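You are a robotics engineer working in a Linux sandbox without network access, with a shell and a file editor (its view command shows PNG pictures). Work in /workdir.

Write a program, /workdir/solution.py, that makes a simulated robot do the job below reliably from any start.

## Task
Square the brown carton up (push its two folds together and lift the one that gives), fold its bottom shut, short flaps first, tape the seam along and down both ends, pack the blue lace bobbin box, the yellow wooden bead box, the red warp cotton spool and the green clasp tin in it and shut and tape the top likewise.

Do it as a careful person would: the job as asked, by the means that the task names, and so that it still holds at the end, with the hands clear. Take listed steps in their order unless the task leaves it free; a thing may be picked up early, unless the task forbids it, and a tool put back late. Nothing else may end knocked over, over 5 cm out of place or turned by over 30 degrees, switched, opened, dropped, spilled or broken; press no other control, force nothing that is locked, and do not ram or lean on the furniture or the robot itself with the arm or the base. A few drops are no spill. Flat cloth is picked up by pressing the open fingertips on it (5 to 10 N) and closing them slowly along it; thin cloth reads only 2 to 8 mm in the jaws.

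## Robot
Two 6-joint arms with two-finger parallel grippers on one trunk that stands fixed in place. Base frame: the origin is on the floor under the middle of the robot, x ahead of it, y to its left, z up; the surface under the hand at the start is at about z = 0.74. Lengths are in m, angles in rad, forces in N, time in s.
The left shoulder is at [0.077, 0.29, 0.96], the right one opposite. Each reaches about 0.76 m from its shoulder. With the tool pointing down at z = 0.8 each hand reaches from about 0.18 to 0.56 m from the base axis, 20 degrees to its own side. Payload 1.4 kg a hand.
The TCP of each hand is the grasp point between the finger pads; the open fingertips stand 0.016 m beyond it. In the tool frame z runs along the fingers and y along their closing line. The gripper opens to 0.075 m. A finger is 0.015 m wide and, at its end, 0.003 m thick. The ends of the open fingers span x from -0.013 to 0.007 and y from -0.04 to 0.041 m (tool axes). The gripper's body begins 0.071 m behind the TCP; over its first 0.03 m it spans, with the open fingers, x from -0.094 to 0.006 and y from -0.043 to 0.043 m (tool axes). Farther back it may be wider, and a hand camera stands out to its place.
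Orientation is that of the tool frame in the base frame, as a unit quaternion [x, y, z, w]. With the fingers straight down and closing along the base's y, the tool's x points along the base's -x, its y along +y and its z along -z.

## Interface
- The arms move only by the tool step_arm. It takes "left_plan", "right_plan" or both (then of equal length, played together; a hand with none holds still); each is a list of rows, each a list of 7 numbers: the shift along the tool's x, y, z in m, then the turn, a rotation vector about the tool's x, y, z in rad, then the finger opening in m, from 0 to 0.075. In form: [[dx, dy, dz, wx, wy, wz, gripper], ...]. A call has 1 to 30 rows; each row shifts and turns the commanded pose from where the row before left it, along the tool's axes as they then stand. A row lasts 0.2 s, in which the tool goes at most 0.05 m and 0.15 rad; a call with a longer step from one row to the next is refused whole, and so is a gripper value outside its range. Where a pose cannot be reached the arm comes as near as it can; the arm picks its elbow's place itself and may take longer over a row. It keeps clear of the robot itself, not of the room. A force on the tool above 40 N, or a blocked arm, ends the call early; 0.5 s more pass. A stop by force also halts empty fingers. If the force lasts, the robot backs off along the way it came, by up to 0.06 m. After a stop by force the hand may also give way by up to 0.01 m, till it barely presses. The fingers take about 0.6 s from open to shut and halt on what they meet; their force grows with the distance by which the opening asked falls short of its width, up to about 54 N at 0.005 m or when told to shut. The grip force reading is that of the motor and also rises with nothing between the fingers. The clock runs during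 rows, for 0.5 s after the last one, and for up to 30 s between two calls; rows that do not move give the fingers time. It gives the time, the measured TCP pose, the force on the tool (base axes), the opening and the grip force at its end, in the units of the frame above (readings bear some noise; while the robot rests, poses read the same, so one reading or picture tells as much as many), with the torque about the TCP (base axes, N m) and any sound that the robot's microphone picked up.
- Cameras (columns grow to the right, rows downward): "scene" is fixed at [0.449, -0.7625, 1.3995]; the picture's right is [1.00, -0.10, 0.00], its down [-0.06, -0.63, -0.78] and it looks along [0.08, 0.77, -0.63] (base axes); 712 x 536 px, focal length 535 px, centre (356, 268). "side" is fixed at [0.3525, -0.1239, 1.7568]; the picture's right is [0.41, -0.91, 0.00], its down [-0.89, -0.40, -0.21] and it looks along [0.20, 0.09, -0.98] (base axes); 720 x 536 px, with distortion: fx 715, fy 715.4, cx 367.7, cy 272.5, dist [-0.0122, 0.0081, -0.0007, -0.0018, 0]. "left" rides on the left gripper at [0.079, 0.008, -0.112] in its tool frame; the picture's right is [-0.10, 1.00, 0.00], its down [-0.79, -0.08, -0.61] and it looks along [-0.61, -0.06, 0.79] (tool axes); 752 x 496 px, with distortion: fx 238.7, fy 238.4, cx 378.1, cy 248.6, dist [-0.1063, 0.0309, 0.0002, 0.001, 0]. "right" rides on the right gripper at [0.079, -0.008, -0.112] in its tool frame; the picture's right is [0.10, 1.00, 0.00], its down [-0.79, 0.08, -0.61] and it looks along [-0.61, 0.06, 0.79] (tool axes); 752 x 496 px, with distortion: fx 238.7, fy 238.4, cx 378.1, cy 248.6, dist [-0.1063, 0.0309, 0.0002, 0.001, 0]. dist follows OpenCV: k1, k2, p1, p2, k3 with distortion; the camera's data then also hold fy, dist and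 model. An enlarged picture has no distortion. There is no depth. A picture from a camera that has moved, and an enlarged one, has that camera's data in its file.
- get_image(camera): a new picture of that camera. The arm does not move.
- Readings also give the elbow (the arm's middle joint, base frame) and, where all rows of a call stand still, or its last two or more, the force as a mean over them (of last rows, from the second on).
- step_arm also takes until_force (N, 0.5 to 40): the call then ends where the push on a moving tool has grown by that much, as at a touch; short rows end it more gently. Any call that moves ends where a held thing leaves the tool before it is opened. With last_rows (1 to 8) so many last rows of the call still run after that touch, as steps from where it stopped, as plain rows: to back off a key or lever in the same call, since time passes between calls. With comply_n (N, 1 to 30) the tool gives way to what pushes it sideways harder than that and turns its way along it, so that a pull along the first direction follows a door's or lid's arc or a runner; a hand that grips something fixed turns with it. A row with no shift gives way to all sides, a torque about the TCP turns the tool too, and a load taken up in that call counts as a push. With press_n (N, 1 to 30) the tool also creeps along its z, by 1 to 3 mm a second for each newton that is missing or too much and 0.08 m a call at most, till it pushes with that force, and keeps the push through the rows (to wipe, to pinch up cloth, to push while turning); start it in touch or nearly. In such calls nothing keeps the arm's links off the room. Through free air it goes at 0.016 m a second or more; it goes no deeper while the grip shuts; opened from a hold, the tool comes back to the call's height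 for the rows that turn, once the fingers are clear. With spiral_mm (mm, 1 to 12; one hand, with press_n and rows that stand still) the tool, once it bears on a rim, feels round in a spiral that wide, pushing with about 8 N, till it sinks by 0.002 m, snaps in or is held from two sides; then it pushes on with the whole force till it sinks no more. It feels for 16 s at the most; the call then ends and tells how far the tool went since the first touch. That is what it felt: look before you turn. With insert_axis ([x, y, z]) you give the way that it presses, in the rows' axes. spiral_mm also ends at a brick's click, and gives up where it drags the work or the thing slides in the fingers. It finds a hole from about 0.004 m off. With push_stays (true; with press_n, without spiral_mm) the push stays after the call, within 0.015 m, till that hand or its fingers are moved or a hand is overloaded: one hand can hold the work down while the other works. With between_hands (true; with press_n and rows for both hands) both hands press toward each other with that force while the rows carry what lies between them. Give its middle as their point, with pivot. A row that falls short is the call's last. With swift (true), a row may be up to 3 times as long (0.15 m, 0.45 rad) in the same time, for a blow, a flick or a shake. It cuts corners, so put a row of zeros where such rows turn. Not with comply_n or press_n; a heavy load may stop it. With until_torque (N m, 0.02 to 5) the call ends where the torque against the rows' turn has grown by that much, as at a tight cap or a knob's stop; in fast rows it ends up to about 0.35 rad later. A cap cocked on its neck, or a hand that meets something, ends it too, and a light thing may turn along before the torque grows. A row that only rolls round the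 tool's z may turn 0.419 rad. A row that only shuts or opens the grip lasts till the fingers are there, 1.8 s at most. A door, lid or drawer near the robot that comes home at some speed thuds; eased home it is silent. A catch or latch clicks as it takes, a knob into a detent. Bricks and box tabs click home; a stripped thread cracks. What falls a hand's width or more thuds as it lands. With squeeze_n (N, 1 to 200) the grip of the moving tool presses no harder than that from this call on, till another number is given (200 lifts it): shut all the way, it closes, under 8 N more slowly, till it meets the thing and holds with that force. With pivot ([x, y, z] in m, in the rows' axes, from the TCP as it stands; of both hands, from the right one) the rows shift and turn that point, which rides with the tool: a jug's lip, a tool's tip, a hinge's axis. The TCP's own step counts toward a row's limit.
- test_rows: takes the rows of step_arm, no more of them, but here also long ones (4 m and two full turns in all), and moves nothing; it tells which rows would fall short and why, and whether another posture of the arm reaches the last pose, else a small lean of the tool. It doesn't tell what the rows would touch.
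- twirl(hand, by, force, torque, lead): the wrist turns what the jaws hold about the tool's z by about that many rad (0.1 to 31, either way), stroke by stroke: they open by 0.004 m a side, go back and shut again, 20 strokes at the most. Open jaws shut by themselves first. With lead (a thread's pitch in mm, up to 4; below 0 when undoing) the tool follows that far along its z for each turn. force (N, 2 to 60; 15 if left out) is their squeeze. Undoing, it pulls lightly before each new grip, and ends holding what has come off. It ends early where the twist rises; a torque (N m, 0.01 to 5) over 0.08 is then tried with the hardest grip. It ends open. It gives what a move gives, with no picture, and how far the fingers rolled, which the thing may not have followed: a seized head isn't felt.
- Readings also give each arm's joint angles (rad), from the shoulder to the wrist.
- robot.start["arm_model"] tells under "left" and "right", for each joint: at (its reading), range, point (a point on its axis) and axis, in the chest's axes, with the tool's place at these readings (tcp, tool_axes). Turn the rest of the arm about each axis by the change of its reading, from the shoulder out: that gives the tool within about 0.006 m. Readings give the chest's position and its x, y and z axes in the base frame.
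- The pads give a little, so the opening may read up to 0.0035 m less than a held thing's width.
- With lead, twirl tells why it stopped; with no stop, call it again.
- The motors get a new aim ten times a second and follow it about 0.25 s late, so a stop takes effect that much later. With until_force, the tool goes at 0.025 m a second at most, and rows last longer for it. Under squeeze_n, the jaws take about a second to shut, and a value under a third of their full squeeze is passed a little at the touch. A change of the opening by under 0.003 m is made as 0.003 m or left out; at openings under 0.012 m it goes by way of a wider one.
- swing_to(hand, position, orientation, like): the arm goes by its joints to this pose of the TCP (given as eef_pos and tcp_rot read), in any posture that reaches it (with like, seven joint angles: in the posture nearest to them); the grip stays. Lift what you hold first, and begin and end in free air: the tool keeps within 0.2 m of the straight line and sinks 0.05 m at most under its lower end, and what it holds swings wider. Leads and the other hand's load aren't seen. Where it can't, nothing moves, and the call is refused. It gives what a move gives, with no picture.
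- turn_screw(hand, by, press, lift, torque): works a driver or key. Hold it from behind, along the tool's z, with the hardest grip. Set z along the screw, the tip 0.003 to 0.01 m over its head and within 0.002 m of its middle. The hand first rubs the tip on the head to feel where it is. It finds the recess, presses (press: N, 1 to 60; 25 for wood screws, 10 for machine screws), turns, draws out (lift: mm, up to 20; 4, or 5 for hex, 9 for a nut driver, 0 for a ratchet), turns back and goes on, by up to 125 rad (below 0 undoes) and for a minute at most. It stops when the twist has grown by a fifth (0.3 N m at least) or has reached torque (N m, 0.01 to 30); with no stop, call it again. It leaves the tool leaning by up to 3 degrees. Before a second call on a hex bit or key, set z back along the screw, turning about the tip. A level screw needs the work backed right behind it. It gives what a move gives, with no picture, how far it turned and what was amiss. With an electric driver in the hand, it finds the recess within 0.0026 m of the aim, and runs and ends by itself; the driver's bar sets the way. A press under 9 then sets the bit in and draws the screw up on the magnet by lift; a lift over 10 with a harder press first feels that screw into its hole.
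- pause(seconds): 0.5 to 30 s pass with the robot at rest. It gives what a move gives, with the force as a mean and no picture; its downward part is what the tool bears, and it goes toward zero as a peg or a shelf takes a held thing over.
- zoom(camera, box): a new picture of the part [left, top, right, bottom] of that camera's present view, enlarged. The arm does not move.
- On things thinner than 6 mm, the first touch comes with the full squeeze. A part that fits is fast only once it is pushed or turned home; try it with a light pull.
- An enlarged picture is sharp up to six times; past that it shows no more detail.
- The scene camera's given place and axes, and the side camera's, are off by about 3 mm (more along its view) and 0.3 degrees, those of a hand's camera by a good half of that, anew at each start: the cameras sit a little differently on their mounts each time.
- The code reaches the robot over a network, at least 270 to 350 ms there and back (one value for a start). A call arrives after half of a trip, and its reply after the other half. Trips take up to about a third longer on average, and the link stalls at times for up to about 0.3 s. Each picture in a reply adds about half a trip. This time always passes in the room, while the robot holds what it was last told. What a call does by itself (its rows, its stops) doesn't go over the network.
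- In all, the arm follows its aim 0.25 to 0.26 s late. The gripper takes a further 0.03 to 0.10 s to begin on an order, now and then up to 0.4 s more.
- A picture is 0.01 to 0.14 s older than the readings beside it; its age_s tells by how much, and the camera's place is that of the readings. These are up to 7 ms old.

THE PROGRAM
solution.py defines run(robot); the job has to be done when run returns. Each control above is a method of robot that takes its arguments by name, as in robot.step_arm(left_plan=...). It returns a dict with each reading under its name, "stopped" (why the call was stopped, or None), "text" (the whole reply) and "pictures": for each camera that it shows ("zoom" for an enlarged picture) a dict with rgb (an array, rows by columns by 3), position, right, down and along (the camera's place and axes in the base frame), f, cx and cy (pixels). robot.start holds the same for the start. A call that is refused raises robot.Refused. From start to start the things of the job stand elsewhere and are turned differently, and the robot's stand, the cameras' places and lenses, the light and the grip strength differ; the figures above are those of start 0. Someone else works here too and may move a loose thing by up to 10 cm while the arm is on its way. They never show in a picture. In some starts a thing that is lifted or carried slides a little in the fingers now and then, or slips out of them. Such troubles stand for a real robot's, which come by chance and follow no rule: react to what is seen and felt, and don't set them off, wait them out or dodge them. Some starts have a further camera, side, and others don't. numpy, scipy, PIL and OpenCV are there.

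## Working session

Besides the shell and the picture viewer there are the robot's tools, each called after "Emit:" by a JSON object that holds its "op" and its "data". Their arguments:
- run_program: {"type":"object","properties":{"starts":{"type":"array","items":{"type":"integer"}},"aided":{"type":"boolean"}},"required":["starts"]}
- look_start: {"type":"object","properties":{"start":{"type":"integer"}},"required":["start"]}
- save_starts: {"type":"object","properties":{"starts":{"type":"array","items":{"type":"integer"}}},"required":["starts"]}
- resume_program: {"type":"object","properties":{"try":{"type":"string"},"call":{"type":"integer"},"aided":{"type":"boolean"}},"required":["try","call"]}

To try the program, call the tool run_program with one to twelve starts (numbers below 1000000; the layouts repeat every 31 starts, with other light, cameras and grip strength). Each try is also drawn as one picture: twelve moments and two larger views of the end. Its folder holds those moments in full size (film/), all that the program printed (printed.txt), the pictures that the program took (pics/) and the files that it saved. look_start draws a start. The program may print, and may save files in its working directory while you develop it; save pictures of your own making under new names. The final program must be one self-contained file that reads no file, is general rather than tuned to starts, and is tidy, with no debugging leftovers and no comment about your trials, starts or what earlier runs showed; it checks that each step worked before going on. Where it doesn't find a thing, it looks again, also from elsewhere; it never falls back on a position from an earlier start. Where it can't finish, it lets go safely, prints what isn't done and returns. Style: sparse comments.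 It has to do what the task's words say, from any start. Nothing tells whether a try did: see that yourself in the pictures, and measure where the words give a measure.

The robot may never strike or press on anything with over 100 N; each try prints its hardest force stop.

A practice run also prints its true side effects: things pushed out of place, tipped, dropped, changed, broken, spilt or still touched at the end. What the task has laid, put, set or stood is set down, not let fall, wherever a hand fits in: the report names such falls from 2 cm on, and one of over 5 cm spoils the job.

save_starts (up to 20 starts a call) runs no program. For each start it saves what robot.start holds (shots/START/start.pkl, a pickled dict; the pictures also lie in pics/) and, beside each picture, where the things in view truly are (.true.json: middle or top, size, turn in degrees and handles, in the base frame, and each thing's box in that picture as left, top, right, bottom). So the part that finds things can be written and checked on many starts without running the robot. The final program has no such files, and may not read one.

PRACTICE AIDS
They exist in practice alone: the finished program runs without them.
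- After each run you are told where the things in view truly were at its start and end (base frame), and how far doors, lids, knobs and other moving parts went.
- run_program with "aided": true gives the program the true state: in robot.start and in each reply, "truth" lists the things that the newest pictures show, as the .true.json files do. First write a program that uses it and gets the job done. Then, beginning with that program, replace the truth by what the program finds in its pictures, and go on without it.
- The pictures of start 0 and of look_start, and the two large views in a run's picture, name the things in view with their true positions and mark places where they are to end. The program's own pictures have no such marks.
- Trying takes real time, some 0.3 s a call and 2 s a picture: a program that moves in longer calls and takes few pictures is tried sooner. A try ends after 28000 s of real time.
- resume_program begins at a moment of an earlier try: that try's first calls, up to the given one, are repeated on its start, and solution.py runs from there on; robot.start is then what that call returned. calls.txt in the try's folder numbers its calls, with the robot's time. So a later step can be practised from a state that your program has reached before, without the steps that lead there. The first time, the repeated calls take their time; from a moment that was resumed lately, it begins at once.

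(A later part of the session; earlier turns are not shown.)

```bash
cd /workdir/src; cat d_eye.py e_find.py
```

```text
# ---------------------------------------------------------------- pictures

def camera_pose(pic):
    return Pose(pic['position'], Rot.from_matrix(np.column_stack([pic['right'], pic['down'], pic['along']])).as_matrix())


def nudge(x):
    return Pose(x[:3], Rot.from_rotvec(x[3:6]).as_matrix())


class View:
    """A picture, with colours scaled to make the table grey, and the balls that hide parts of it."""

    def __init__(self, pic, pose, balls, name='', slack=(0.002, 0.007)):
        self.pose, self.balls, self.name, self.slack = pose, balls, name, np.repeat(slack, 3)
        self.focal = vec(pic['f'], pic.get('fy', pic['f']))
        self.centre = vec(pic['cx'], pic['cy']) - 0.5
        self.dist = pic.get('dist', (0,) * 5)
        self.rgb = np.asarray(pic['rgb'], np.float32)
        spots = np.array([(x, y, TABLE) for x in np.arange(0.33, 0.63, 0.015) for y in np.arange(-0.55, 0.4, 0.015)])
        colours = self.sample(self.rgb, self.project(spots[self.sees(spots)])) + 1
        colours = colours[np.abs(np.log(colours / colours[:, 1:2])).max(axis=1) < 0.3]
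        self.grey = np.median(colours, axis=0) if len(colours) > 15 else vec(110, 115, 110)

    def project(self, points, pose=None):
        q = (pose or self.pose).inv()(points)
        xy = q[..., :2] / np.maximum(q[..., 2:], 0.3 * np.linalg.norm(q, axis=-1, keepdims=True))
        k1, k2, p1, p2, k3 = self.dist
        r = (xy ** 2).sum(axis=-1, keepdims=True)
        xy = xy * (1 + r * (k1 + r * (k2 + r * k3)) + 2 * xy @ vec(p2, p1)[:, None]) + r * vec(p2, p1)
        return xy * self.focal + self.centre

    def colours(self, points):
        return self.sample(self.rgb, self.project(points)) / self.grey

    def sees(self, points):
        uv = self.project(points)
        inside = ((uv > 3) & (uv < vec(*self.rgb.shape[1::-1]) - 4)).all(axis=1)
        rays = points - self.pose.p
        length = np.linalg.norm(rays, axis=1, keepdims=True)
        centres = self.balls[:, :3] - self.pose.p
        along = rays / length @ centres.T
        hidden = (along > 0) & (along < length) & ((centres ** 2).sum(axis=1) - along ** 2 < self.balls[:, 3] ** 2)
        return inside & ~hidden.any(axis=1) & (rays @ self.pose.R[:, 2] > 0.35 * length[:, 0])

    @staticmethod
    def sample(image, uv):
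        if not uv.size:
            return np.zeros(uv.shape[:-1] + image.shape[2:])
        grid = uv.reshape(len(uv), -1, 2).astype(np.float32)
        return cv2.remap(image, grid, None, cv2.INTER_LINEAR, borderMode=cv2.BORDER_REPLICATE).reshape(uv.shape[:-1] + image.shape[2:])


def struck(planes, origin, rays):
    """Where rays enter a convex solid, in ray lengths; infinite for a miss."""
    slope = rays @ planes[:, :3].T
    t = -(planes[:, :3] @ origin + planes[:, 3]) / np.where(np.abs(slope) < 1e-12, 1e-12, slope)
    enter, leave = np.where(slope < 0, t, 0).max(axis=1), np.where(slope < 0, np.inf, t).min(axis=1)
    return np.where(enter < leave, enter, np.inf)


def outline(view, pose, solids, others=(), spacing=4):
    """Points on the outline of convex solids, as weights of their corners, and the outward direction in the picture."""
    eye, corners = pose.p, np.vstack(solids)
    hulls = [ConvexHull(s) for s in solids]
    ends, shares, outs, first = [], [], [], 0
    for solid, hull in zip(solids, hulls):
        front = hull.equations[:, :3] @ eye + hull.equations[:, 3] > 0
        for face, k in zip(*np.nonzero(front[:, None] & ~front[hull.neighbors])):
            pair = np.delete(hull.simplices[face], k)
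            a, b = solid[pair] - eye
            n = int(np.linalg.norm(unit(a) - unit(b)) * view.focal[0] / spacing + 0.6)
            out = unit(np.cross(a, b))
            ends += [first + pair] * n
            shares += list((np.arange(n) + 0.5) / max(n, 1))
            outs += [out * np.sign(out @ (eye - solid.mean(axis=0)))] * n
        first += len(solid)
    weights = np.zeros((len(ends), len(corners)))
    if not ends:
        return weights, np.zeros((0, 2))
    ends, shares = np.array(ends), np.array(shares)
    weights[np.arange(len(ends))[:, None], ends] = np.column_stack([1 - shares, shares])
    points = weights @ corners
    beside = points - eye + np.array(outs) * np.linalg.norm(points - eye, axis=1, keepdims=True) * 1.2 / view.focal[0]
    keep = view.sees(view.pose(pose.inv()(points)))
    for hull in hulls:
        keep &= np.isinf(struck(hull.equations, eye, beside))
    for solid in others:
        keep &= struck(ConvexHull(solid).equations, eye, beside) > 0.97
    uv = view.project(points, pose)
    along = view.project(points + 0.01 * (corners[ends[:, 1]] - corners[ends[:, 0]]), pose) - uv
    normal = along[:, ::-1] * (1, -1) / (np.linalg.norm(along, axis=1, keepdims=True) + 1e-12)
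    normal *= np.sign(((view.project(eye + beside, pose) - uv) * normal).sum(axis=1, keepdims=True))
    return weights[keep], normal[keep]


def edge_profiles(view, uv, normal, paint, reach):
    """How much the picture looks like an outer edge of that paint, at half-pixel steps across the outline."""
    steps = np.arange(-reach - 2, reach + 2.1, 0.5)
    spots = uv[:, None] + steps[:, None] * normal[:, None]
    side = normal[:, None, ::-1] * (1, -1)
    colour = sum(view.sample(view.rgb, spots + k * side) for k in (-1.3, 0, 1.3)) / 3 / view.grey
    hue = paint.level((colour[:, 2:] + colour[:, :-2]) / 2)
    gate = ndimage.maximum_filter1d(hue[:, :-6] - hue[:, 6:], 7, axis=1)
    rise = np.linalg.norm(colour[:, 2:-6] + colour[:, 3:-5] - colour[:, 5:-3] - colour[:, 6:-2], axis=2)
    return np.clip((gate - 0.15) / 0.25, 0, 1) * (rise / (ndimage.maximum_filter1d(rise, 7, axis=1) + 1e-6)) ** 4


class Fit:
    """Fits numbers, and a little slack in each camera's place, to outlines in pictures.

    shapes(x) lists (solids, paint, other solids); place(x, view) is that view's camera pose."""

    def __init__(self, views, shapes, guess, spread, place=lambda x, view: view.pose):
        self.views, self.shapes, self.place, self.size = views, shapes, place, len(guess)
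        self.guess = np.concatenate([guess, np.zeros(6 * len(views))])
        self.spread = np.concatenate([spread] + [v.slack for v in views])
        self.all = self.guess.copy()
        self.error = np.array(spread, float)
        self.hits = self.counts = np.zeros((len(views), 1))

    @property
    def x(self):
        return self.all[:self.size]

    @property
    def support(self):
        return self.hits.sum() / (self.counts.sum() + 10)

    def slack(self, k):
        return self.all[self.size + 6 * k:self.size + 6 * k + 6]

    def camera(self, k, x=None):
        return self.place(self.x if x is None else x, self.views[k]) * nudge(self.slack(k))

    def linearise(self, reach):
        tried = [self.x] + list(self.x + 1e-3 * np.diag(self.spread[:self.size]))
        shapes = [self.shapes(x) for x in tried]
        corners = [np.vstack([s for solids, _, _ in parts for s in solids]) for parts in shapes]
        slopes, edges, owners = [], [], []
        for k, view in enumerate(self.views):
            pose = self.camera(k)
            marks = [outline(view, pose, solids, others) for solids, _, others in shapes[0]]
            weights, normals = block_diag(*[w for w, _ in marks]), np.vstack([n for _, n in marks])
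            part = np.repeat(np.arange(len(marks)), [len(n) for _, n in marks])
            points = weights @ corners[0]
            uv = view.project(points, pose)
            shifted = [view.project(weights @ c, self.camera(k, x)) for c, x in zip(corners[1:], tried[1:])]
            shifted += [view.project(points, pose * nudge(1e-3 * d)) for d in np.diag(view.slack)]
            slope = np.zeros((len(uv), len(self.all)))
            slope[:, np.r_[:self.size, self.size + 6 * k:self.size + 6 * k + 6]] = ((np.array(shifted) - uv) * normals).sum(axis=2).T * 1e3
            slopes.append(slope)
            edges += [edge_profiles(view, uv[part == i], normals[part == i], paint, reach) for i, (_, paint, _) in enumerate(shapes[0])]
            owners.append(part + k * len(marks))
        return np.vstack(slopes), np.vstack(edges), np.concatenate(owners), len(shapes[0])

    def improve(self, reach, search=False):
        slopes, edges, owners, parts = self.linearise(reach)
        count, size = slopes.shape
        steps = np.arange(-reach, reach + 0.1, 0.5)
        known = (self.all - self.guess) / self.spread

        def struck_edges(moves, blur):
            wide = ndimage.maximum_filter1d(edges, 2 * int(2 * blur) + 1, axis=1)
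            index = np.rint((moves @ slopes.T + reach) * 2).astype(int)
            return wide[np.arange(count), np.clip(index, 0, len(steps) - 1)] * ((index >= 0) & (index < len(steps)))

        def descend(move, widest):
            for width in np.geomspace(widest, 1.0, 8):
                pull = edges * np.exp(-0.5 * ((steps - (slopes @ move)[:, None]) / width) ** 2)
                mass = pull.sum(axis=1) + 1e-9
                weight = mass / (mass + 1) / (3 + width ** 2)
                normal = slopes.T * weight @ slopes + np.eye(size)
                move = np.linalg.solve(normal, slopes.T @ (weight * (pull @ steps) / mass) - known)
            return move, normal

        tries = [descend(np.zeros(size), reach / 3)]
        if search and count:
            moves = np.zeros((3000, size))
            moves[:, :self.size] = np.random.default_rng(0).normal(size=(3000, self.size)) - known[:self.size]
            best = np.argsort(-struck_edges(moves, reach / 10).sum(axis=1))[:6]
            tries += [descend(m, reach / 8 + 1) for m in moves[best]]
        moves = np.array([m for m, _ in tries])
        hits = struck_edges(moves, 1)
        k = np.argmax(hits.sum(axis=1) - 1.5 * ((moves + known) ** 2).sum(axis=1))
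        self.all = self.all + moves[k] * self.spread
        self.error = (np.sqrt(np.diag(np.linalg.inv(tries[k][1]))) * self.spread)[:self.size]
        self.hits, self.counts = [np.bincount(owners, w, len(self.views) * parts).reshape(-1, parts) for w in (hits[k], None)]
        return self

    def solve(self, reach=30):
        return self.improve(reach, True).improve(max(reach // 3, 6), True).improve(5)


# ---------------------------------------------------------------- shapes

def hue_and_depth(colours):
    mean = colours.mean(axis=-1, keepdims=True)
    chroma = (colours - mean) / (mean + 0.08)
    return np.arctan2(chroma @ (0, 0.866, -0.866), chroma @ (1, -0.5, -0.5)), np.linalg.norm(chroma, axis=-1)


class Paint:
    """A range of hues (degrees) and saturations, against the table's grey."""

    def __init__(self, hue, width, least, most=9):
        self.hue, self.width, self.least, self.most = rad(hue), rad(width), least, most
        self.tint = 1.15 * np.cos(self.hue - rad([0, 120, 240]))

    def level(self, colours):
        return colours @ self.tint / (colours.mean(axis=-1) + 0.075)

    def covers(self, colours):
        hue, depth = hue_and_depth(colours)
        return (np.abs(wrap(hue - self.hue)) < self.width) & (depth > self.least) & (depth < self.most)


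class Label:
    def level(self, colours):
        return 0.7 * np.log(colours[..., 0] + 0.05)


GREY = Paint(0, 181, -1, 0.16)
BROWN, TAPE, CARD, YELLOW = Paint(30, 10, 0.2, 0.52), Paint(28, 8, 0.52), Paint(30, 12, 0.2), Paint(45, 9, 0.45)
RED, GREEN, BLUE = Paint(2, 13, 0.45), Paint(135, 35, 0.2), Paint(-141, 25, 0.2)
CUBE = np.array([(x, y, z) for x in (-1, 1) for y in (-1, 1) for z in (-1, 1)], float)


def block(centre, half):
    return CUBE * half + centre


def drum(centre, radius, half, bevel=0.0, sides=14):
    rings = [(radius, half - bevel)] + [(radius - bevel, half)] * (bevel > 0)
    return np.array([heading(2 * np.pi * k / sides) * r * 1.012 + s * z * UP for k in range(sides) for r, z in rings for s in (-1, 1)]) + centre


def flat_carton():
    def sheet(length, a, b):
        return np.array([(x, y, z + t) for x in (-length, length) for y, z in (a, b) for t in (-0.0015, 0.0015)])
    return [sheet(0.12, (-0.028, 0.0015), (0.17, 0.0015)), sheet(0.117, (-0.17, 0.0065), (-0.032, 0.0017)),
            sheet(0.117, (0.032, 0.0095), (0.17, 0.0047)), sheet(0.12, (-0.17, 0.01), (0.028, 0.01))]


ITEMS = {'blue lace bobbin box': (BLUE, (0.115, 0.04, 0.028)), 'yellow wooden bead box': (YELLOW, (0.075, 0.05, 0.036)),
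         'red warp cotton spool': (RED, (0.047, 0.047, 0.043)), 'green clasp tin': (GREEN, (0.049, 0.049, 0.035))}
ROUND = [name for name, (_, size) in ITEMS.items() if size[0] == size[1]]
GUN_MIDDLE = flat_pose((0.1415, -0.0505, 0.029), 0)


def item_shape(name):
    length, width, height = ITEMS[name][1]
    if name not in ROUND:
        return block((0, 0, height / 2), vec(length, width, height) / 2)
    return drum((0, 0, height / 2), width / 2 - 0.0005, height / 2, 0.004 if 'spool' in name else 0.0)


def gun_parts():
    """Roll and handle; the origin is the roller's middle, x runs from the handle to it."""
    roll = drum((-0.105, 0.058, -0.0005), 0.0525, 0.0262, sides=20)
    handle = block((-0.23, 0.0334, 0.002), (0.0646, 0.009, 0.015))
    return [([roll], TAPE, [handle]), ([handle], RED, [roll])]


def moved(pose, parts):
    return [([pose(s) for s in solids], paint, [pose(s) for s in others]) for solids, paint, others in parts]


def item_parts(name):
    if 'tin' in name:
        return [([item_shape(name)], GREEN, []), ([drum((0, 0, 0.035), 0.0218, 0.0002)], Label(), [])]
    return [([item_shape(name)], ITEMS[name][0], [])]


def flaps(end, angles):
    """Boxes for the flaps at +x, -x (the long ones), +y and -y, each turned inward by its angle."""
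    boxes = []
    for out, angle in zip(np.array([(1, 0, 0), (-1, 0, 0), (0, 1, 0), (0, -1, 0)]), angles):
        hinge = out * (0.07, 0.1, 0) + (end * (0.05 - 0.003 * abs(out[1])) - 0.05) * UP
        axes = np.column_stack([mix(end * UP, -out, angle), np.cross(UP, out), mix(out, end * UP, angle)])
        boxes.append((Pose(hinge + 0.035 * axes[:, 0], axes), vec(0.035, 0.098 if out[0] else 0.067, 0.0015)))
    return boxes


def open_carton(skew, upper, lower):
    """The origin is the middle of the upper rim and y runs along the seam."""
    solids = [block((0, 0, -0.05), (0.0715, 0.1015, 0.0485))] + [p(CUBE * half) for p, half in flaps(1, upper) + flaps(-1, lower)]
    return [([s @ np.array([[np.cos(skew), np.sin(skew), 0], [0, 1, 0], [0, 0, 1]]) for s in solids], BROWN, [])]


SHAPES = {'carton': [(flat_carton(), BROWN, [])], 'gun': moved(GUN_MIDDLE, gun_parts()), **{name: item_parts(name) for name in ITEMS}}


# ---------------------------------------------------------------- finding things

CELL = 0.005
GRID = np.stack(np.meshgrid(np.arange(-0.12, 0.95, CELL), np.arange(-0.8, 0.6, CELL), indexing='ij'), axis=-1)
FAULT_SPREAD = vec(0.008, 0.015, 0.02, 0.035, 0.025, 0.045, 0.008, 0.008, 0.008, 0.004, 0.004, 0.004)
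SURVEY = {'left': rad([(26, 8, 94, 62, 86, -51), (-1, 10, 109, 44, 54, -87), (81, 9, 134, 36, 145, -93),
                       (75, -1, 140, 13, 136, -83), (-8, -23, 147, 44, 40, 87), (37, 27, 86, 54, 90, 40)]),
          'right': rad([(18, 10, 100, 59, 94, -33), (7, 5, 124, 33, 77, -85), (62, -29, 147, 58, 139, -102),
                        (40, -7, 114, 61, 130, 14), (-15, 31, 88, 76, 52, 93), (-30, -2, 151, 8, 39, 96)])}


class Plan:
    """The table from above, put together from several views."""

    def __init__(self, views, height=0.02):
        points = np.dstack([GRID, np.full(GRID.shape[:2], TABLE + height)])
        self.colours = [v.colours(points) for v in views]
        self.weights = [v.sees(points.reshape(-1, 3)).reshape(GRID.shape[:2]) * v.focal[0] ** 2 * max(v.pose.p[2] - TABLE - height, 0)
                        / np.linalg.norm(points - v.pose.p, axis=2) ** 3 for v in views]

    def share(self, test):
        return (sum(w * test(c) for c, w in zip(self.colours, self.weights)) / (sum(self.weights) + 1e-9)).astype(np.float32)

    def spots(self, parts, period=np.pi):
        """The likeliest places of a thing on the grey table, best first."""
        parts = [(np.vstack(solids), self.share(paint.covers)) for solids, paint, _ in parts if isinstance(paint, Paint)]
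        span = int(max(np.linalg.norm(corners[:, :2], axis=1).max() for corners, _ in parts) / CELL) + 6
        yaws = np.arange(0, period, rad(6 if span > 25 else 18))
        scores = np.zeros((len(yaws), *GRID.shape[:2]))
        for score, yaw in zip(scores, yaws):
            for corners, share in parts:
                inside = np.zeros((2 * span + 1,) * 2, np.uint8)
                corners = flat_pose((0, 0, 0), yaw)(corners)[:, 1::-1] / CELL + span
                cv2.fillConvexPoly(inside, cv2.convexHull(np.rint(corners).astype(np.int32)), 1)
                around = cv2.dilate(inside, np.ones((11, 11))) - inside
                score += cv2.filter2D(share, -1, inside / inside.sum() - around / around.sum(), borderType=cv2.BORDER_CONSTANT)
        best = scores.max(axis=0) * np.minimum(ndimage.uniform_filter(self.share(GREY.covers), 2 * span + 9) / 0.35, 1)
        peaks = np.argwhere((best == ndimage.maximum_filter(best, 15)) & (best > 0.04))
        peaks = sorted(map(tuple, peaks), key=lambda p: -best[p])[:8]
        log('   spots', [(GRID[p], round(best[p], 2)) for p in peaks])
        return [on_table((*GRID[p], yaws[scores[:, p[0], p[1]].argmax()])) for p in peaks]


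def slots_side(views, pose):
    """The flat carton's pose, turned so that the slots of its upper layer lie on its left half."""
    def darkness(y):
        total = 0
        for v in views:
            line = pose([(x, y, 0.01) for x in (-0.11, -0.09, -0.07, 0.07, 0.09, 0.11)])
            across = line[v.sees(line)][:, None] + np.arange(-0.012, 0.0121, 0.001)[:, None] * pose.R[:, 1]
            light = v.sample(v.rgb, v.project(across))[..., 0]
            total += (1 - light.min(axis=1) / (np.median(light, axis=1) + 1)).sum()
        return total
    return pose if darkness(0.03) > darkness(-0.03) else pose.turned(UP, np.pi)


def locate(views, parts, guess, spread=(0.015, 0.15), reach=24):
    fit = Fit(views, lambda x: moved(flat_pose((x[0], x[1], guess.p[2]), x[2]), parts), numbers(guess), np.repeat(spread, (2, 1))).solve(reach)
    return flat_pose((*fit.x[:2], guess.p[2]), fit.x[2]), fit


def find(views, name, known, plan=None):
    """The thing's pose on the table, or None."""
    guesses = (plan or Plan(views)).spots(SHAPES[name], 2 * np.pi if name == 'gun' else np.pi)
    if name in ITEMS and 'gun' in known:
        guesses = [g for g in guesses if clear_of_box(vec((*g.p + 0.02 * UP, 0)), *bounds(known['gun'], SHAPES['gun'])) > 0]
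    best, most = None, 0.4
    for guess in guesses[:3]:
        turns = rad([0, 45, 90, 135] if name in ITEMS and name not in ROUND else [0])
        pose, fit = max((locate(views, SHAPES[name], guess.turned(UP, a), (0.012, 0.2)) for a in turns), key=lambda found: found[1].support)
        if name == 'carton':
            pose, fit = locate(views, SHAPES[name], slots_side(views, pose), (0.005, 0.03), 8)
        log('   find', name, numbers(pose), round(fit.support, 2), int(fit.hits.sum()))
        if fit.support > most and fit.hits.sum() > 15:
            best, most = pose, fit.support
        if most > 0.6:
            break
    return best


def table_map(views, things):
    """For each cell of the grid, how far inside the table's open top it lies."""
    def hull(cells):
        return cv2.fillConvexPoly(np.zeros(GRID.shape[:2], np.uint8), cv2.convexHull(np.rint(cells[:, ::-1]).astype(np.int32)), 1) > 0

    grey = Plan(views, 0).share(lambda c: GREY.covers(c) & (np.abs(np.log(c[..., 1] + 0.01)) < 0.45)) > 0.5
    covered = {name: hull((pose(np.vstack([s for solids, _, _ in SHAPES[name] for s in solids]))[:, :2] - GRID[0, 0]) / CELL)
               for name, pose in things.items()}
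    top = grey | ndimage.binary_dilation(np.any(list(covered.values()), axis=0), iterations=3)
    parts = ndimage.label(ndimage.binary_opening(top, iterations=3))[0]
    top = parts == np.median(parts[covered['carton']])
    top = ndimage.binary_fill_holes(top) & hull(np.argwhere(ndimage.binary_opening(top & grey, iterations=3)))
    return ndimage.distance_transform_edt(top) * CELL


def find_leaflet(views):
    """A box for the leaflet that leans on the table, in a list; the list is empty if there is none."""
    def sheet(x):
        return on_table(x) * Pose((0, 0, 0), rot_y(rad(30))) * flat_pose((0, 0, 0.1485), 0)

    pale = Plan(views, 0).share(lambda c: (hue_and_depth(c)[1] < 0.22) & (c[..., 1] > 1.25))
    yaws, scores = rad(np.arange(-70, 41, 4)), []
    for yaw in yaws:
        foot, around = np.zeros((2, 111, 111))
        for mask, points in (foot, np.mgrid[0.01:0.01:1j, -0.2:0.2:30j]), (around, np.mgrid[-0.02:-0.02:1j, -0.2:0.2:20j]), \
                            (around, np.mgrid[-0.01:0.02:5j, -0.24:0.24:2j]):
            mask[tuple(np.rint(rot_z(yaw)[:2, :2] @ points.reshape(2, -1) / CELL + 55).astype(int))] = 1
        scores.append(cv2.filter2D(pale, -1, foot / foot.sum() - around / around.sum(), borderType=cv2.BORDER_CONSTANT))
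    k, *cell = np.unravel_index(np.argmax(scores), np.shape(scores))
    fit = Fit(views, lambda x: [([sheet(x)(CUBE * (0.001, 0.21, 0.1485))], Label(), [])], (*GRID[tuple(cell)], yaws[k]), (0.015, 0.015, 0.06)).solve()
    log('   leaflet', np.max(scores), GRID[tuple(cell)], yaws[k], fit.x, fit.support)
    return [(sheet(fit.x) * flat_pose((0.03, 0, 0), 0), vec(0.03, 0.21, 0.1485))] * int(fit.support > 0.3)


class Robot(Arms):
    """The arms and the cameras, and where the things are."""

    def __init__(self, robot):
        super().__init__(robot)
        pictures = robot.start['pictures']
        self.mount = {h: self.reading(h).inv() * camera_pose(pictures[h]) for h in HANDS}
        self.fixed = {c: (camera_pose(p), (0.003, 0.005)) for c, p in pictures.items() if c not in HANDS}
        self.packed, self.doubts, self.leaflet = {}, [], []
        self.carton = self.table = self.home = self.squaring = self.taping = None
        self.load = {h: NOTHING for h in HANDS}

    def view(self, camera, pic):
        balls = {h: arm_balls(h, self.read(h), self.opening(h), self.load[h]) for h in HANDS}
        if camera in self.fixed:
            pose, slack = self.fixed[camera]
            return View(pic, pose, np.vstack(list(balls.values())) + (0, 0, 0, 0.018), camera, slack)
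        pose = self.read(camera) * self.mount[camera]
        own = balls.pop(camera)
        own = own[np.linalg.norm(own[:, :3] - pose.p, axis=1) > own[:, 3] + 0.078] + (0, 0, 0, 0.008)
        view = View(pic, pose, np.vstack([own, balls.popitem()[1] + (0, 0, 0, 0.018)]), camera)
        view.reading = self.reading(camera)
        return view

    def inland(self, points):
        return ndimage.map_coordinates(self.table, ((np.atleast_2d(points)[:, :2] - GRID[0, 0]) / CELL).T, order=0)

    def look(self, *cameras):
        return [self.view(c, self.robot.get_image(camera=c)['pictures'][c]) for c in cameras]

    def aim(self, view, fault):
        return actual(view.name, view.reading, fault) * self.mount[view.name]

    def adopt(self, hand, fault, views):
        self.correct(hand, fault)
        for v in views:
            if v.name == hand:
                pose = self.aim(v, fault)
                v.balls, v.pose = placed(pose * v.pose.inv(), v.balls), pose

    def calibrate(self, views):
        """Finds the things, and from their outlines in all views the faults of the arms."""
        carton = Plan(views, 0.01).spots(SHAPES['carton'])
        if not carton:
            raise Trouble('no flat carton is in sight')
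        x, spread = numbers(carton[0]), (0.012, 0.012, 0.06)
        for h in 'right', 'left':
            fit = Fit([v for v in views if v.name == h or v.name in self.fixed], lambda x: moved(on_table(x), SHAPES['carton']),
                      np.r_[x, np.zeros(12)], np.r_[spread, FAULT_SPREAD],
                      lambda x, v: self.aim(v, x[3:]) if v.name == h else v.pose).solve(42)
            log('   arm', h, fit.x, fit.support)
            x, spread = fit.x[:3], (0.004, 0.004, 0.015)
            self.adopt(h, fit.x[3:], views)
        plan, found = Plan(views), {}
        for name in SHAPES:
            if pose := find(views, name, found, plan):
                found[name] = pose
        if 'carton' not in found:
            raise Trouble('the flat carton is not seen clearly')
        faults = lambda x, h: x[12:24] if h == 'right' else x[:12]
        fit = Fit(views, lambda x: [p for k, name in enumerate(found) for p in moved(on_table(x[24 + 3 * k:]), SHAPES[name])],
                  np.r_[np.zeros(24), np.ravel([numbers(p) for p in found.values()])],
                  np.r_[FAULT_SPREAD, FAULT_SPREAD, (0.02, 0.02, 0.1) * len(found)],
                  lambda x, v: self.aim(v, faults(x, v.name)) if v.name in HANDS else v.pose)
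        fit.all[:24] = np.r_[FAULT['left'], FAULT['right']]
        fit.improve(12).improve(6).improve(4)
        log('   all', fit.x[:12], fit.x[12:24], round(fit.support, 2), (fit.hits.sum(axis=1) / (fit.counts.sum(axis=1) + 1)).round(2))
        for h in HANDS:
            self.adopt(h, faults(fit.x, h), views)
        for k, v in enumerate(views):
            if v.name in self.fixed:
                self.fixed[v.name] = fit.camera(k), (0.0015, 0.0015)
        self.things.update({name: on_table(fit.x[24 + 3 * k:]) for k, name in enumerate(found)})
        self.table, self.leaflet = table_map(views, self.things), find_leaflet(views)

    def feel(self, **poses):
        """Lowers the fingertips onto the table, and corrects their length by the height at which they bear."""
        self.move(**{h: p.shifted(0.008 * UP) for h, p in poses.items()}, step=0.02)
        for depth in np.arange(0.002, 0.025, 0.005):
            self.move(**{h: p.shifted(-depth * UP) for h, p in poses.items()}, rest=1)
            for h in [h for h, p in poses.items() if self.read(h).p[2] - p.p[2] + depth > 0.0055]:
                tips = placed(self.read(h), hand_balls(self.opening(h)))
                longer = ((tips[:, 2] - tips[:, 3]).min() - TABLE) / -poses.pop(h).R[2, 2]
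                log('   longer', h, longer)
                self.mount[h] = self.mount[h].shifted((0, 0, -longer))
                self.correct(h, FAULT[h] + longer * np.eye(12)[11])
            if not poses:
                return
        raise Trouble('a fingertip found no table to stand on')

    def survey(self):
        views = [self.view(c, pic) for c, pic in self.robot.start['pictures'].items()]
        for left, right in zip(SURVEY['left'], SURVEY['right']):
            go(self, [PLATFORM, (flat_pose((0.5, 0, TABLE), 0), (0.5, 0.8, 0.06))], left=tool('left', left), right=tool('right', right))
            views += self.look(*HANDS)
        return views
```

```bash
cd /workdir/src; cat f_carton.py f_things.py
```

```text
# ---------------------------------------------------------------- watching the carton

class Carton:
    """The opened carton: its pose, its skew and the angles of the flaps at both ends."""

    def __init__(self, pose, skew=0.0, upper=(0, 0, 0, 0), lower=(0, 0, 0, 0)):
        self.pose, self.skew, self.upper, self.lower = pose, skew, np.array(upper, float), np.array(lower, float)
        self.middle = pose((0, 0, -0.05))
        self.place = on_table((*self.middle[:2], bearing(pose.R[:, 1]) - np.pi / 2))
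        self.tilt = np.arctan2(self.place.R[:, 0] @ pose.R[:, 2], pose.R[2, 2])
        self.support = 0.0

    def parts(self):
        return moved(self.pose, open_carton(self.skew, self.upper, self.lower))

    def bounds(self):
        return bounds(self.pose, open_carton(self.skew, self.upper, self.lower))

    def panels(self):
        """Boxes for the walls and the flaps."""
        walls = [(flat_pose((0, 0, -0.05), 0).shifted(s * vec(*at, 0)), vec(*half, 0.05)) for s in (1, -1)
                 for at, half in (((0.07, 0), (0.0015, 0.1)), ((0, 0.1), (0.07, 0.0015)))]
        return [(self.pose * pose, half) for pose, half in walls + flaps(1, self.upper) + flaps(-1, self.lower)]

    def resting(self, place, tilt):
        """This carton on the table, its middle over the place, rolled about the seam's direction."""
        pose = place * Pose((0, 0, 0), rot_y(tilt)) * flat_pose((0, 0, 0.05), 0)
        lowest = pose(np.vstack(open_carton(self.skew, self.upper, self.lower)[0][0]))[:, 2].min()
        return Carton(pose.shifted((TABLE - lowest) * UP), self.skew, self.upper, self.lower)

    def other_end(self):
        return Carton(self.pose * Pose((0, 0, -0.1), rot_y(np.pi)), -self.skew, self.lower[[1, 0, 2, 3]], self.upper[[1, 0, 2, 3]])

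    def fitted(self, views, loose=0.06, hanging=False):
        def carton(x):
            pose = self.pose.turned(self.pose.R[:, 1], x[4]).turned(UP, x[3], self.middle).shifted(x[:3])
            return Carton(pose, x[5], x[6:10], x[10:])
        spread = (0.008, 0.008, 0.008, 0.06, 0.2, 0.04) if hanging else (0.012, 0.012, 1e-4, 0.08, 1e-4, 0.04)
        fit = Fit(views, lambda x: carton(x).parts(), np.r_[np.zeros(5), self.skew, self.upper, self.lower],
                  np.r_[spread, loose * np.ones(4), np.where(self.lower > 1, 1e-4, 0.04)]).solve()
        found = carton(fit.x)
        found.support = fit.support
        log('   carton', numbers(found.place), np.degrees([found.place.yaw, found.tilt, found.skew, *found.upper, *found.lower]).round(),
            round(fit.support, 2))
        return found

    def sought(self, views):
        """This carton where its bulk best covers what is brown in the views."""
        points = np.dstack([GRID[::3, ::3], np.full(GRID[::3, ::3].shape[:2], TABLE + 0.08)]).reshape(-1, 3)
        points = points[np.linalg.norm(points - self.middle, axis=1) < 0.42]
        seen = [points[v.sees(points)] for v in views]
        brown = [np.where(CARD.covers(v.colours(p)), 1, -1) for v, p in zip(views, seen)]
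        planes = np.unique(ConvexHull(self.place.inv()(np.vstack(self.parts()[0][0]))).equations.round(3), axis=0)

        def cost(*x):
            back = on_table(x).inv()
            return -sum(b[np.isfinite(struck(planes, back(v.pose.p), (p - v.pose.p) @ back.R.T))].sum() for v, p, b in zip(views, seen, brown))
        here = numbers(self.place)
        return self.resting(on_table(cheapest(cost, *zip(here - (0.16, 0.16, 1), here + (0.16, 0.16, 1)))[0]), self.tilt)

    def variants(self, which, angle):
        """This carton with one or both of two upper flaps at another angle."""
        return [Carton(self.pose, self.skew, np.where(np.isin(range(4), some), angle, self.upper), self.lower)
                for some in (which[:1], which[1:], which)]

    def short_flaps_down(self, view):
        """Where an upright short flap would be, a look along the seam meets the dark inside or the table."""
        def gone(y):
            points = self.pose(np.mgrid[-0.055:0.055:12j, y:y:1j, 0.012:0.058:12j].reshape(3, -1).T)
            colours = view.colours(points[view.sees(points)])
            if len(colours) < 50:
                return False
            dark, light = np.percentile(colours[:, 0] + 0.05, (5, 95))
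            log('   gone', round(CARD.covers(colours).mean(), 2), round(light / dark, 1))
            return CARD.covers(colours).mean() < 0.5 or light > 5 * dark
        return gone(0.1) and gone(-0.1)

    def taped(self, views, percentile):
        """How much deeper the colour is along the seam than beside it: on top, and down both ends."""
        def contrast(points, normal):
            lines = [self.pose(vec(*points) + (x, 0, 0)) for x in (-0.048, -0.011, 0.011, 0.048)]
            best = np.full(len(points), -1.0)
            for v in views:
                if unit(v.pose.p - lines[1].mean(axis=0)) @ self.pose.R @ normal > 0.35:
                    depth = np.array([hue_and_depth(v.colours(line))[1] for line in lines])
                    seen = np.all([v.sees(line) for line in lines], axis=0)
                    best[seen] = np.maximum(best, depth[1:3].min(axis=0) - depth[::3].min(axis=0))[seen]
            return np.percentile(best, percentile)
        top = contrast([(0, y, 0.002) for y in np.linspace(-0.085, 0.085, 12)], UP)
        return vec(top, *[contrast([(0, s * 0.1015, z) for z in np.linspace(-0.04, -0.01, 8)], vec(0, s, 0)) for s in (1, -1)])


def watching(hand, target, distance=0.25, lean=rad(38), aside=0.0):
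    out = heading(bearing(target - shoulder(hand)) + aside)
    R = frame(mix(-UP, out, lean), -out)
    return eased(hand, Pose(target - R @ (-0.01, 0, distance), R))


def bounds(pose, parts):
    corners = np.vstack([s for solids, _, _ in parts for s in solids])
    return Pose(pose((corners.min(axis=0) + corners.max(axis=0)) / 2), pose.R), np.ptp(corners, axis=0) / 2


def room(A, *without):
    """Boxes that the hands keep clear of."""
    boxes = [PLATFORM, WALL] + A.leaflet + [bounds(pose, SHAPES[name]) for name, pose in A.things.items() if name not in without]
    return boxes + ([A.carton.bounds()] if A.carton and 'carton' not in without else [])


def look_all(A):
    return A.look(*HANDS, *A.fixed)


def step_back(A, target, aside=0.0):
    go(A, room(A), left=watching('left', target, 0.28, rad(48), rad(-20) + aside), right=watching('right', target, aside=rad(8) + aside),
       grip={h: OPEN for h in HANDS})


def inspect(A, loose=0.06):
    """Steps back from the opened carton and measures it; searches for it if it is not as supposed."""
    def merit(carton):
        return carton.support + 0.15 * (carton.lower.max() > 1 and (carton.other_end().taped(views, 40) > 0.16).any())

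    guesses, views = [A.carton] + A.doubts, []
    for aside, enough in (0, 0.49), (rad(25), 0.46), (rad(-20), 0.42):
        step_back(A, A.carton.middle, aside)
        views += look_all(A)
        found = max((g.fitted(views, loose) for g in guesses), key=merit)
        if found.support < 0.6:
            found = max([g.sought(views).fitted(views, loose).fitted(views, loose) for g in guesses] + [found], key=merit)
        if found.support > enough:
            A.carton, A.doubts = found, []
            truth(A)
            return views
    raise Trouble('the carton is not seen clearly')


def approach(A, grip, **poses):
    """Brings the hands near the opened carton, and makes sure that it is still there."""
    go(A, room(A), grip, **poses)
    found = A.carton.fitted(look_all(A))
    if found.support < 0.35 or not found.place.near(A.carton.place, 0.015, 8):
        raise Trouble('the carton has moved')
    return found


# ---------------------------------------------------------------- loose things

def seek(A, name):
    """Looks for a thing around its last place, then all over the table."""
    last = [A.things.pop(name).p] if name in A.things else []
    for target in last + [vec(0.48, y, TABLE) for y in (0.18, -0.45, -0.1)]:
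        hand = min(HANDS, key=lambda h: abs(target[1] - shoulder(h)[1]))
        rest(A, other(hand))
        go(A, room(A), **{hand: watching(hand, target + 0.06 * UP, 0.24, rad(35))})
        pose = find(look_all(A), name, A.things)
        if pose:
            A.things[name] = pose
            return
    raise Trouble(f'the {name} is nowhere to be seen')


def whereabouts(A, name):
    if name not in A.things:
        seek(A, name)
    return A.things[name]


def spot(A, name, *cameras):
    """Measures a thing's place anew; tells whether it is about where it was."""
    before = A.things[name]
    pose, fit = locate(A.look(*cameras), SHAPES[name], before, (0.012, 1e-3 if name in ROUND else 0.15))
    log('   spot', name, numbers(before), numbers(pose), round(fit.support, 2), int(fit.hits.sum()), true_of(A, name))
    if fit.support > 0.4:
        A.things[name] = pose
    else:
        seek(A, name)
    return fit.support > 0.4 and pose.near(before, 0.014, 12)


def take(A, hand, name, width, pose, opening):
    """Grips a thing after a last look at it; gives the pose of the grip."""
    grip = A.things[name].inv() * pose
    go(A, room(A), {hand: opening}, **{hand: eased(hand, pose.back(0.075), rad(3))})
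    if not spot(A, name, hand):
        raise Trouble(f'the {name} has moved')
    pose = A.things[name] * grip
    A.move(**{hand: pose.back(0.035)})
    error = np.clip(A.read(hand).p - A.cmd[hand].p, -0.006, 0.006)
    A.move(**{hand: pose.shifted(-0.7 * error)}, step=0.015, rest=1)
    A.jaws(hand, 0, 30 if name in ROUND else 12 if name in ITEMS else 200)
    if not -0.008 < A.opening(hand) - width < 0.018:
        raise Trouble(f'the fingers missed the {name}')
    A.held[hand] = name, width, pose, opening
    return pose


def release(A, hand, pose):
    opening = A.held.pop(hand)[3]
    A.load[hand] = NOTHING
    A.jaws(hand, opening)
    A.move(**{hand: eased(hand, pose.back(0.075), rad(3))})


def set_down(A, hand, pose):
    """Lowers the load till the table bears it; it may hang lower in the fingers than it was taken."""
    for height, step in (0.02, 0.025), (0.009, 0.011), (-0.001, 0.007):
        A.move(**{hand: pose.shifted(height * UP)}, step=step, rest=int(height < 0))
        if A.read(hand).p[2] > A.cmd[hand].p[2] + 0.0065:
            break
    release(A, hand, pose)


def outline_points(name, pose):
    centre, half = bounds(pose, SHAPES[name])
    grid = np.mgrid[-1:1:9j, -1:1:5j, 0:1].reshape(3, -1).T
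    return np.column_stack([centre(grid * half)[:, :2], np.full(len(grid), TABLE + 0.005), np.zeros(len(grid))])


def free_place(A, name, wish, gap, taken=()):
    """A place near the wish where a thing lies on the table, outside the taken areas and if possible that far from all else."""
    boxes, best, least = room(A, name), None, 1.0
    for shift in sorted(np.mgrid[-0.24:0.25:0.015, -0.24:0.25:0.015, 0:1].reshape(3, -1).T, key=np.linalg.norm):
        points, far = outline_points(name, wish.shifted(shift)), np.linalg.norm(shift)
        if far < least and np.percentile(A.inland(points), 15) > 0.016 and all(clear_of_box(points, *box) > 0.014 for box in taken):
            lack = max(0, 1 - min(clear_of_box(points, *box) for box in boxes) / gap)
            if lack < 0.55 and far + 0.12 * lack < least:
                best, least = wish.shifted(shift), far + 0.12 * lack
    if best is None:
        raise Trouble(f'the table has no room for the {name}')
    return best


def hardship(hand, pose, opening, boxes, gap=0.006):
    """Zero for a pose well within reach and clear of everything, one at the limit of either."""
    clear = clear_of_room(arm_balls(hand, pose, opening), boxes)
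    return max(0, 1 - margin(hand, [pose]) / rad(9)) ** 2 + max(0, 1 - clear / gap) ** 2


def item_grip(name, pitch, depth, along=0.0):
    R = frame(mix(-UP, heading(0), pitch), -heading(0))
    return Pose(vec(along, 0, ITEMS[name][1][2] - depth) + R @ (0.003, 0, -0.008), R)


def plan_shift(A, hand, name, goal):
    """The easiest way to move an item; a box that lies awkwardly far out is taken askew."""
    _, width, height = ITEMS[name][1]
    boxes = room(A, name)
    resting = arm_balls(other(hand), rest_pose(other(hand)), OPEN)

    def way(spin, pitch, side, askew, opening, depth, swing):
        start = A.things[name].turned(UP, spin if name in ROUND else np.pi * round(spin / np.pi))
        grip, pad, end = item_grip(name, pitch, depth), start((0, 0, height - depth)), goal.turned(UP, swing)
        return start, (start * grip).turned(start.R[:, 0], side, pad).turned(UP, askew, pad), end, end * grip

    def cost(spin, pitch, side, askew, opening, depth, swing):
        start, pick, _, put = way(spin, pitch, side, askew, opening, depth, swing)
        wishes = pitch / 1.2, side / 0.3, askew / 0.4, (0.018 - depth) / 0.02, loose * wrap(swing, np.pi) / 0.6
        poses = put, put.back(0.075), pick.back(0.075)
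        apart = min(clear_of_balls(arm_balls(hand, p, opening), resting) for p in poses[1:])
        return (np.square(wishes).sum() + 3 * max(0, 1 - apart / 0.035) ** 2 + 3 * sum(hardship(hand, p, opening, boxes) for p in poses)
                + 3 * hardship(hand, pick, opening, boxes + [bounds(start, SHAPES[name])]))

    loose = name not in ROUND
    x, price = cheapest(cost, (-np.pi, np.pi), (-0.5, 1.05), (-0.4 * loose, 0.4 * loose), (-0.55 * loose, 0.55 * loose),
                        (width + 0.012, min(OPEN, width + 0.03)), (0.008, 0.02), (-np.pi, np.pi))
    log('   plan', hand, name, numbers(A.things[name])[:2].round(2), goal.p[:2].round(2), np.degrees(x[[1, 2, 3, 6]]).round(), x[4:6], round(price, 2))
    return price, *way(*x)[1:], x[4]


def shift_item(A, name, goals):
    width = ITEMS[name][1][1]
    for _ in range(4):
        plans = {h: plan_shift(A, h, name, goals[h]) for h in HANDS}
        hand = min(HANDS, key=lambda h: plans[h][0] + 0.2 * SIDE[h])
        _, pick, end, put, opening = plans[hand]
        rest(A, other(hand))
        pick, start = take(A, hand, name, width, pick, opening), A.things[name]
        if A.opening(hand) < width + 0.004:
            break
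        # Caught by its corners only, it is drawn nearer over the table.
        A.things[name] = free_place(A, name, start.shifted(0.07 * heading(bearing(shoulder(hand) - start.p))), 0.008)
        pick = pick.shifted(A.things[name].p - start.p)
        A.move(**{hand: pick}, step=0.012)
        release(A, hand, pick)
        spot(A, name, hand)
    else:
        raise Trouble(f'the {name} gives no hold')
    A.load[hand] = item_balls(name, put.inv() * end)
    A.move(**{hand: eased(hand, pick.shifted(0.065 * UP), rad(3))})
    go(A, room(A, name), **{hand: eased(hand, put.shifted(0.065 * UP), rad(3))})
    set_down(A, hand, put)
    A.things[name] = end
    spot(A, name, hand)


def item_balls(name, pose):
    length, width, height = ITEMS[name][1]
    return placed(pose, np.array([(x, 0, height / 2, 0.55 * width) for x in np.linspace(-0.5, 0.5, 3) * (length - width)]))


def rest_pose(hand):
    return watching(hand, vec(0.47, -0.285 * SIDE[hand], TABLE), 0.26, rad(25))


def rest(A, hand):
    if not A.cmd[hand].near(rest_pose(hand), 0.02, 10):
        go(A, room(A), **{hand: rest_pose(hand)})
```

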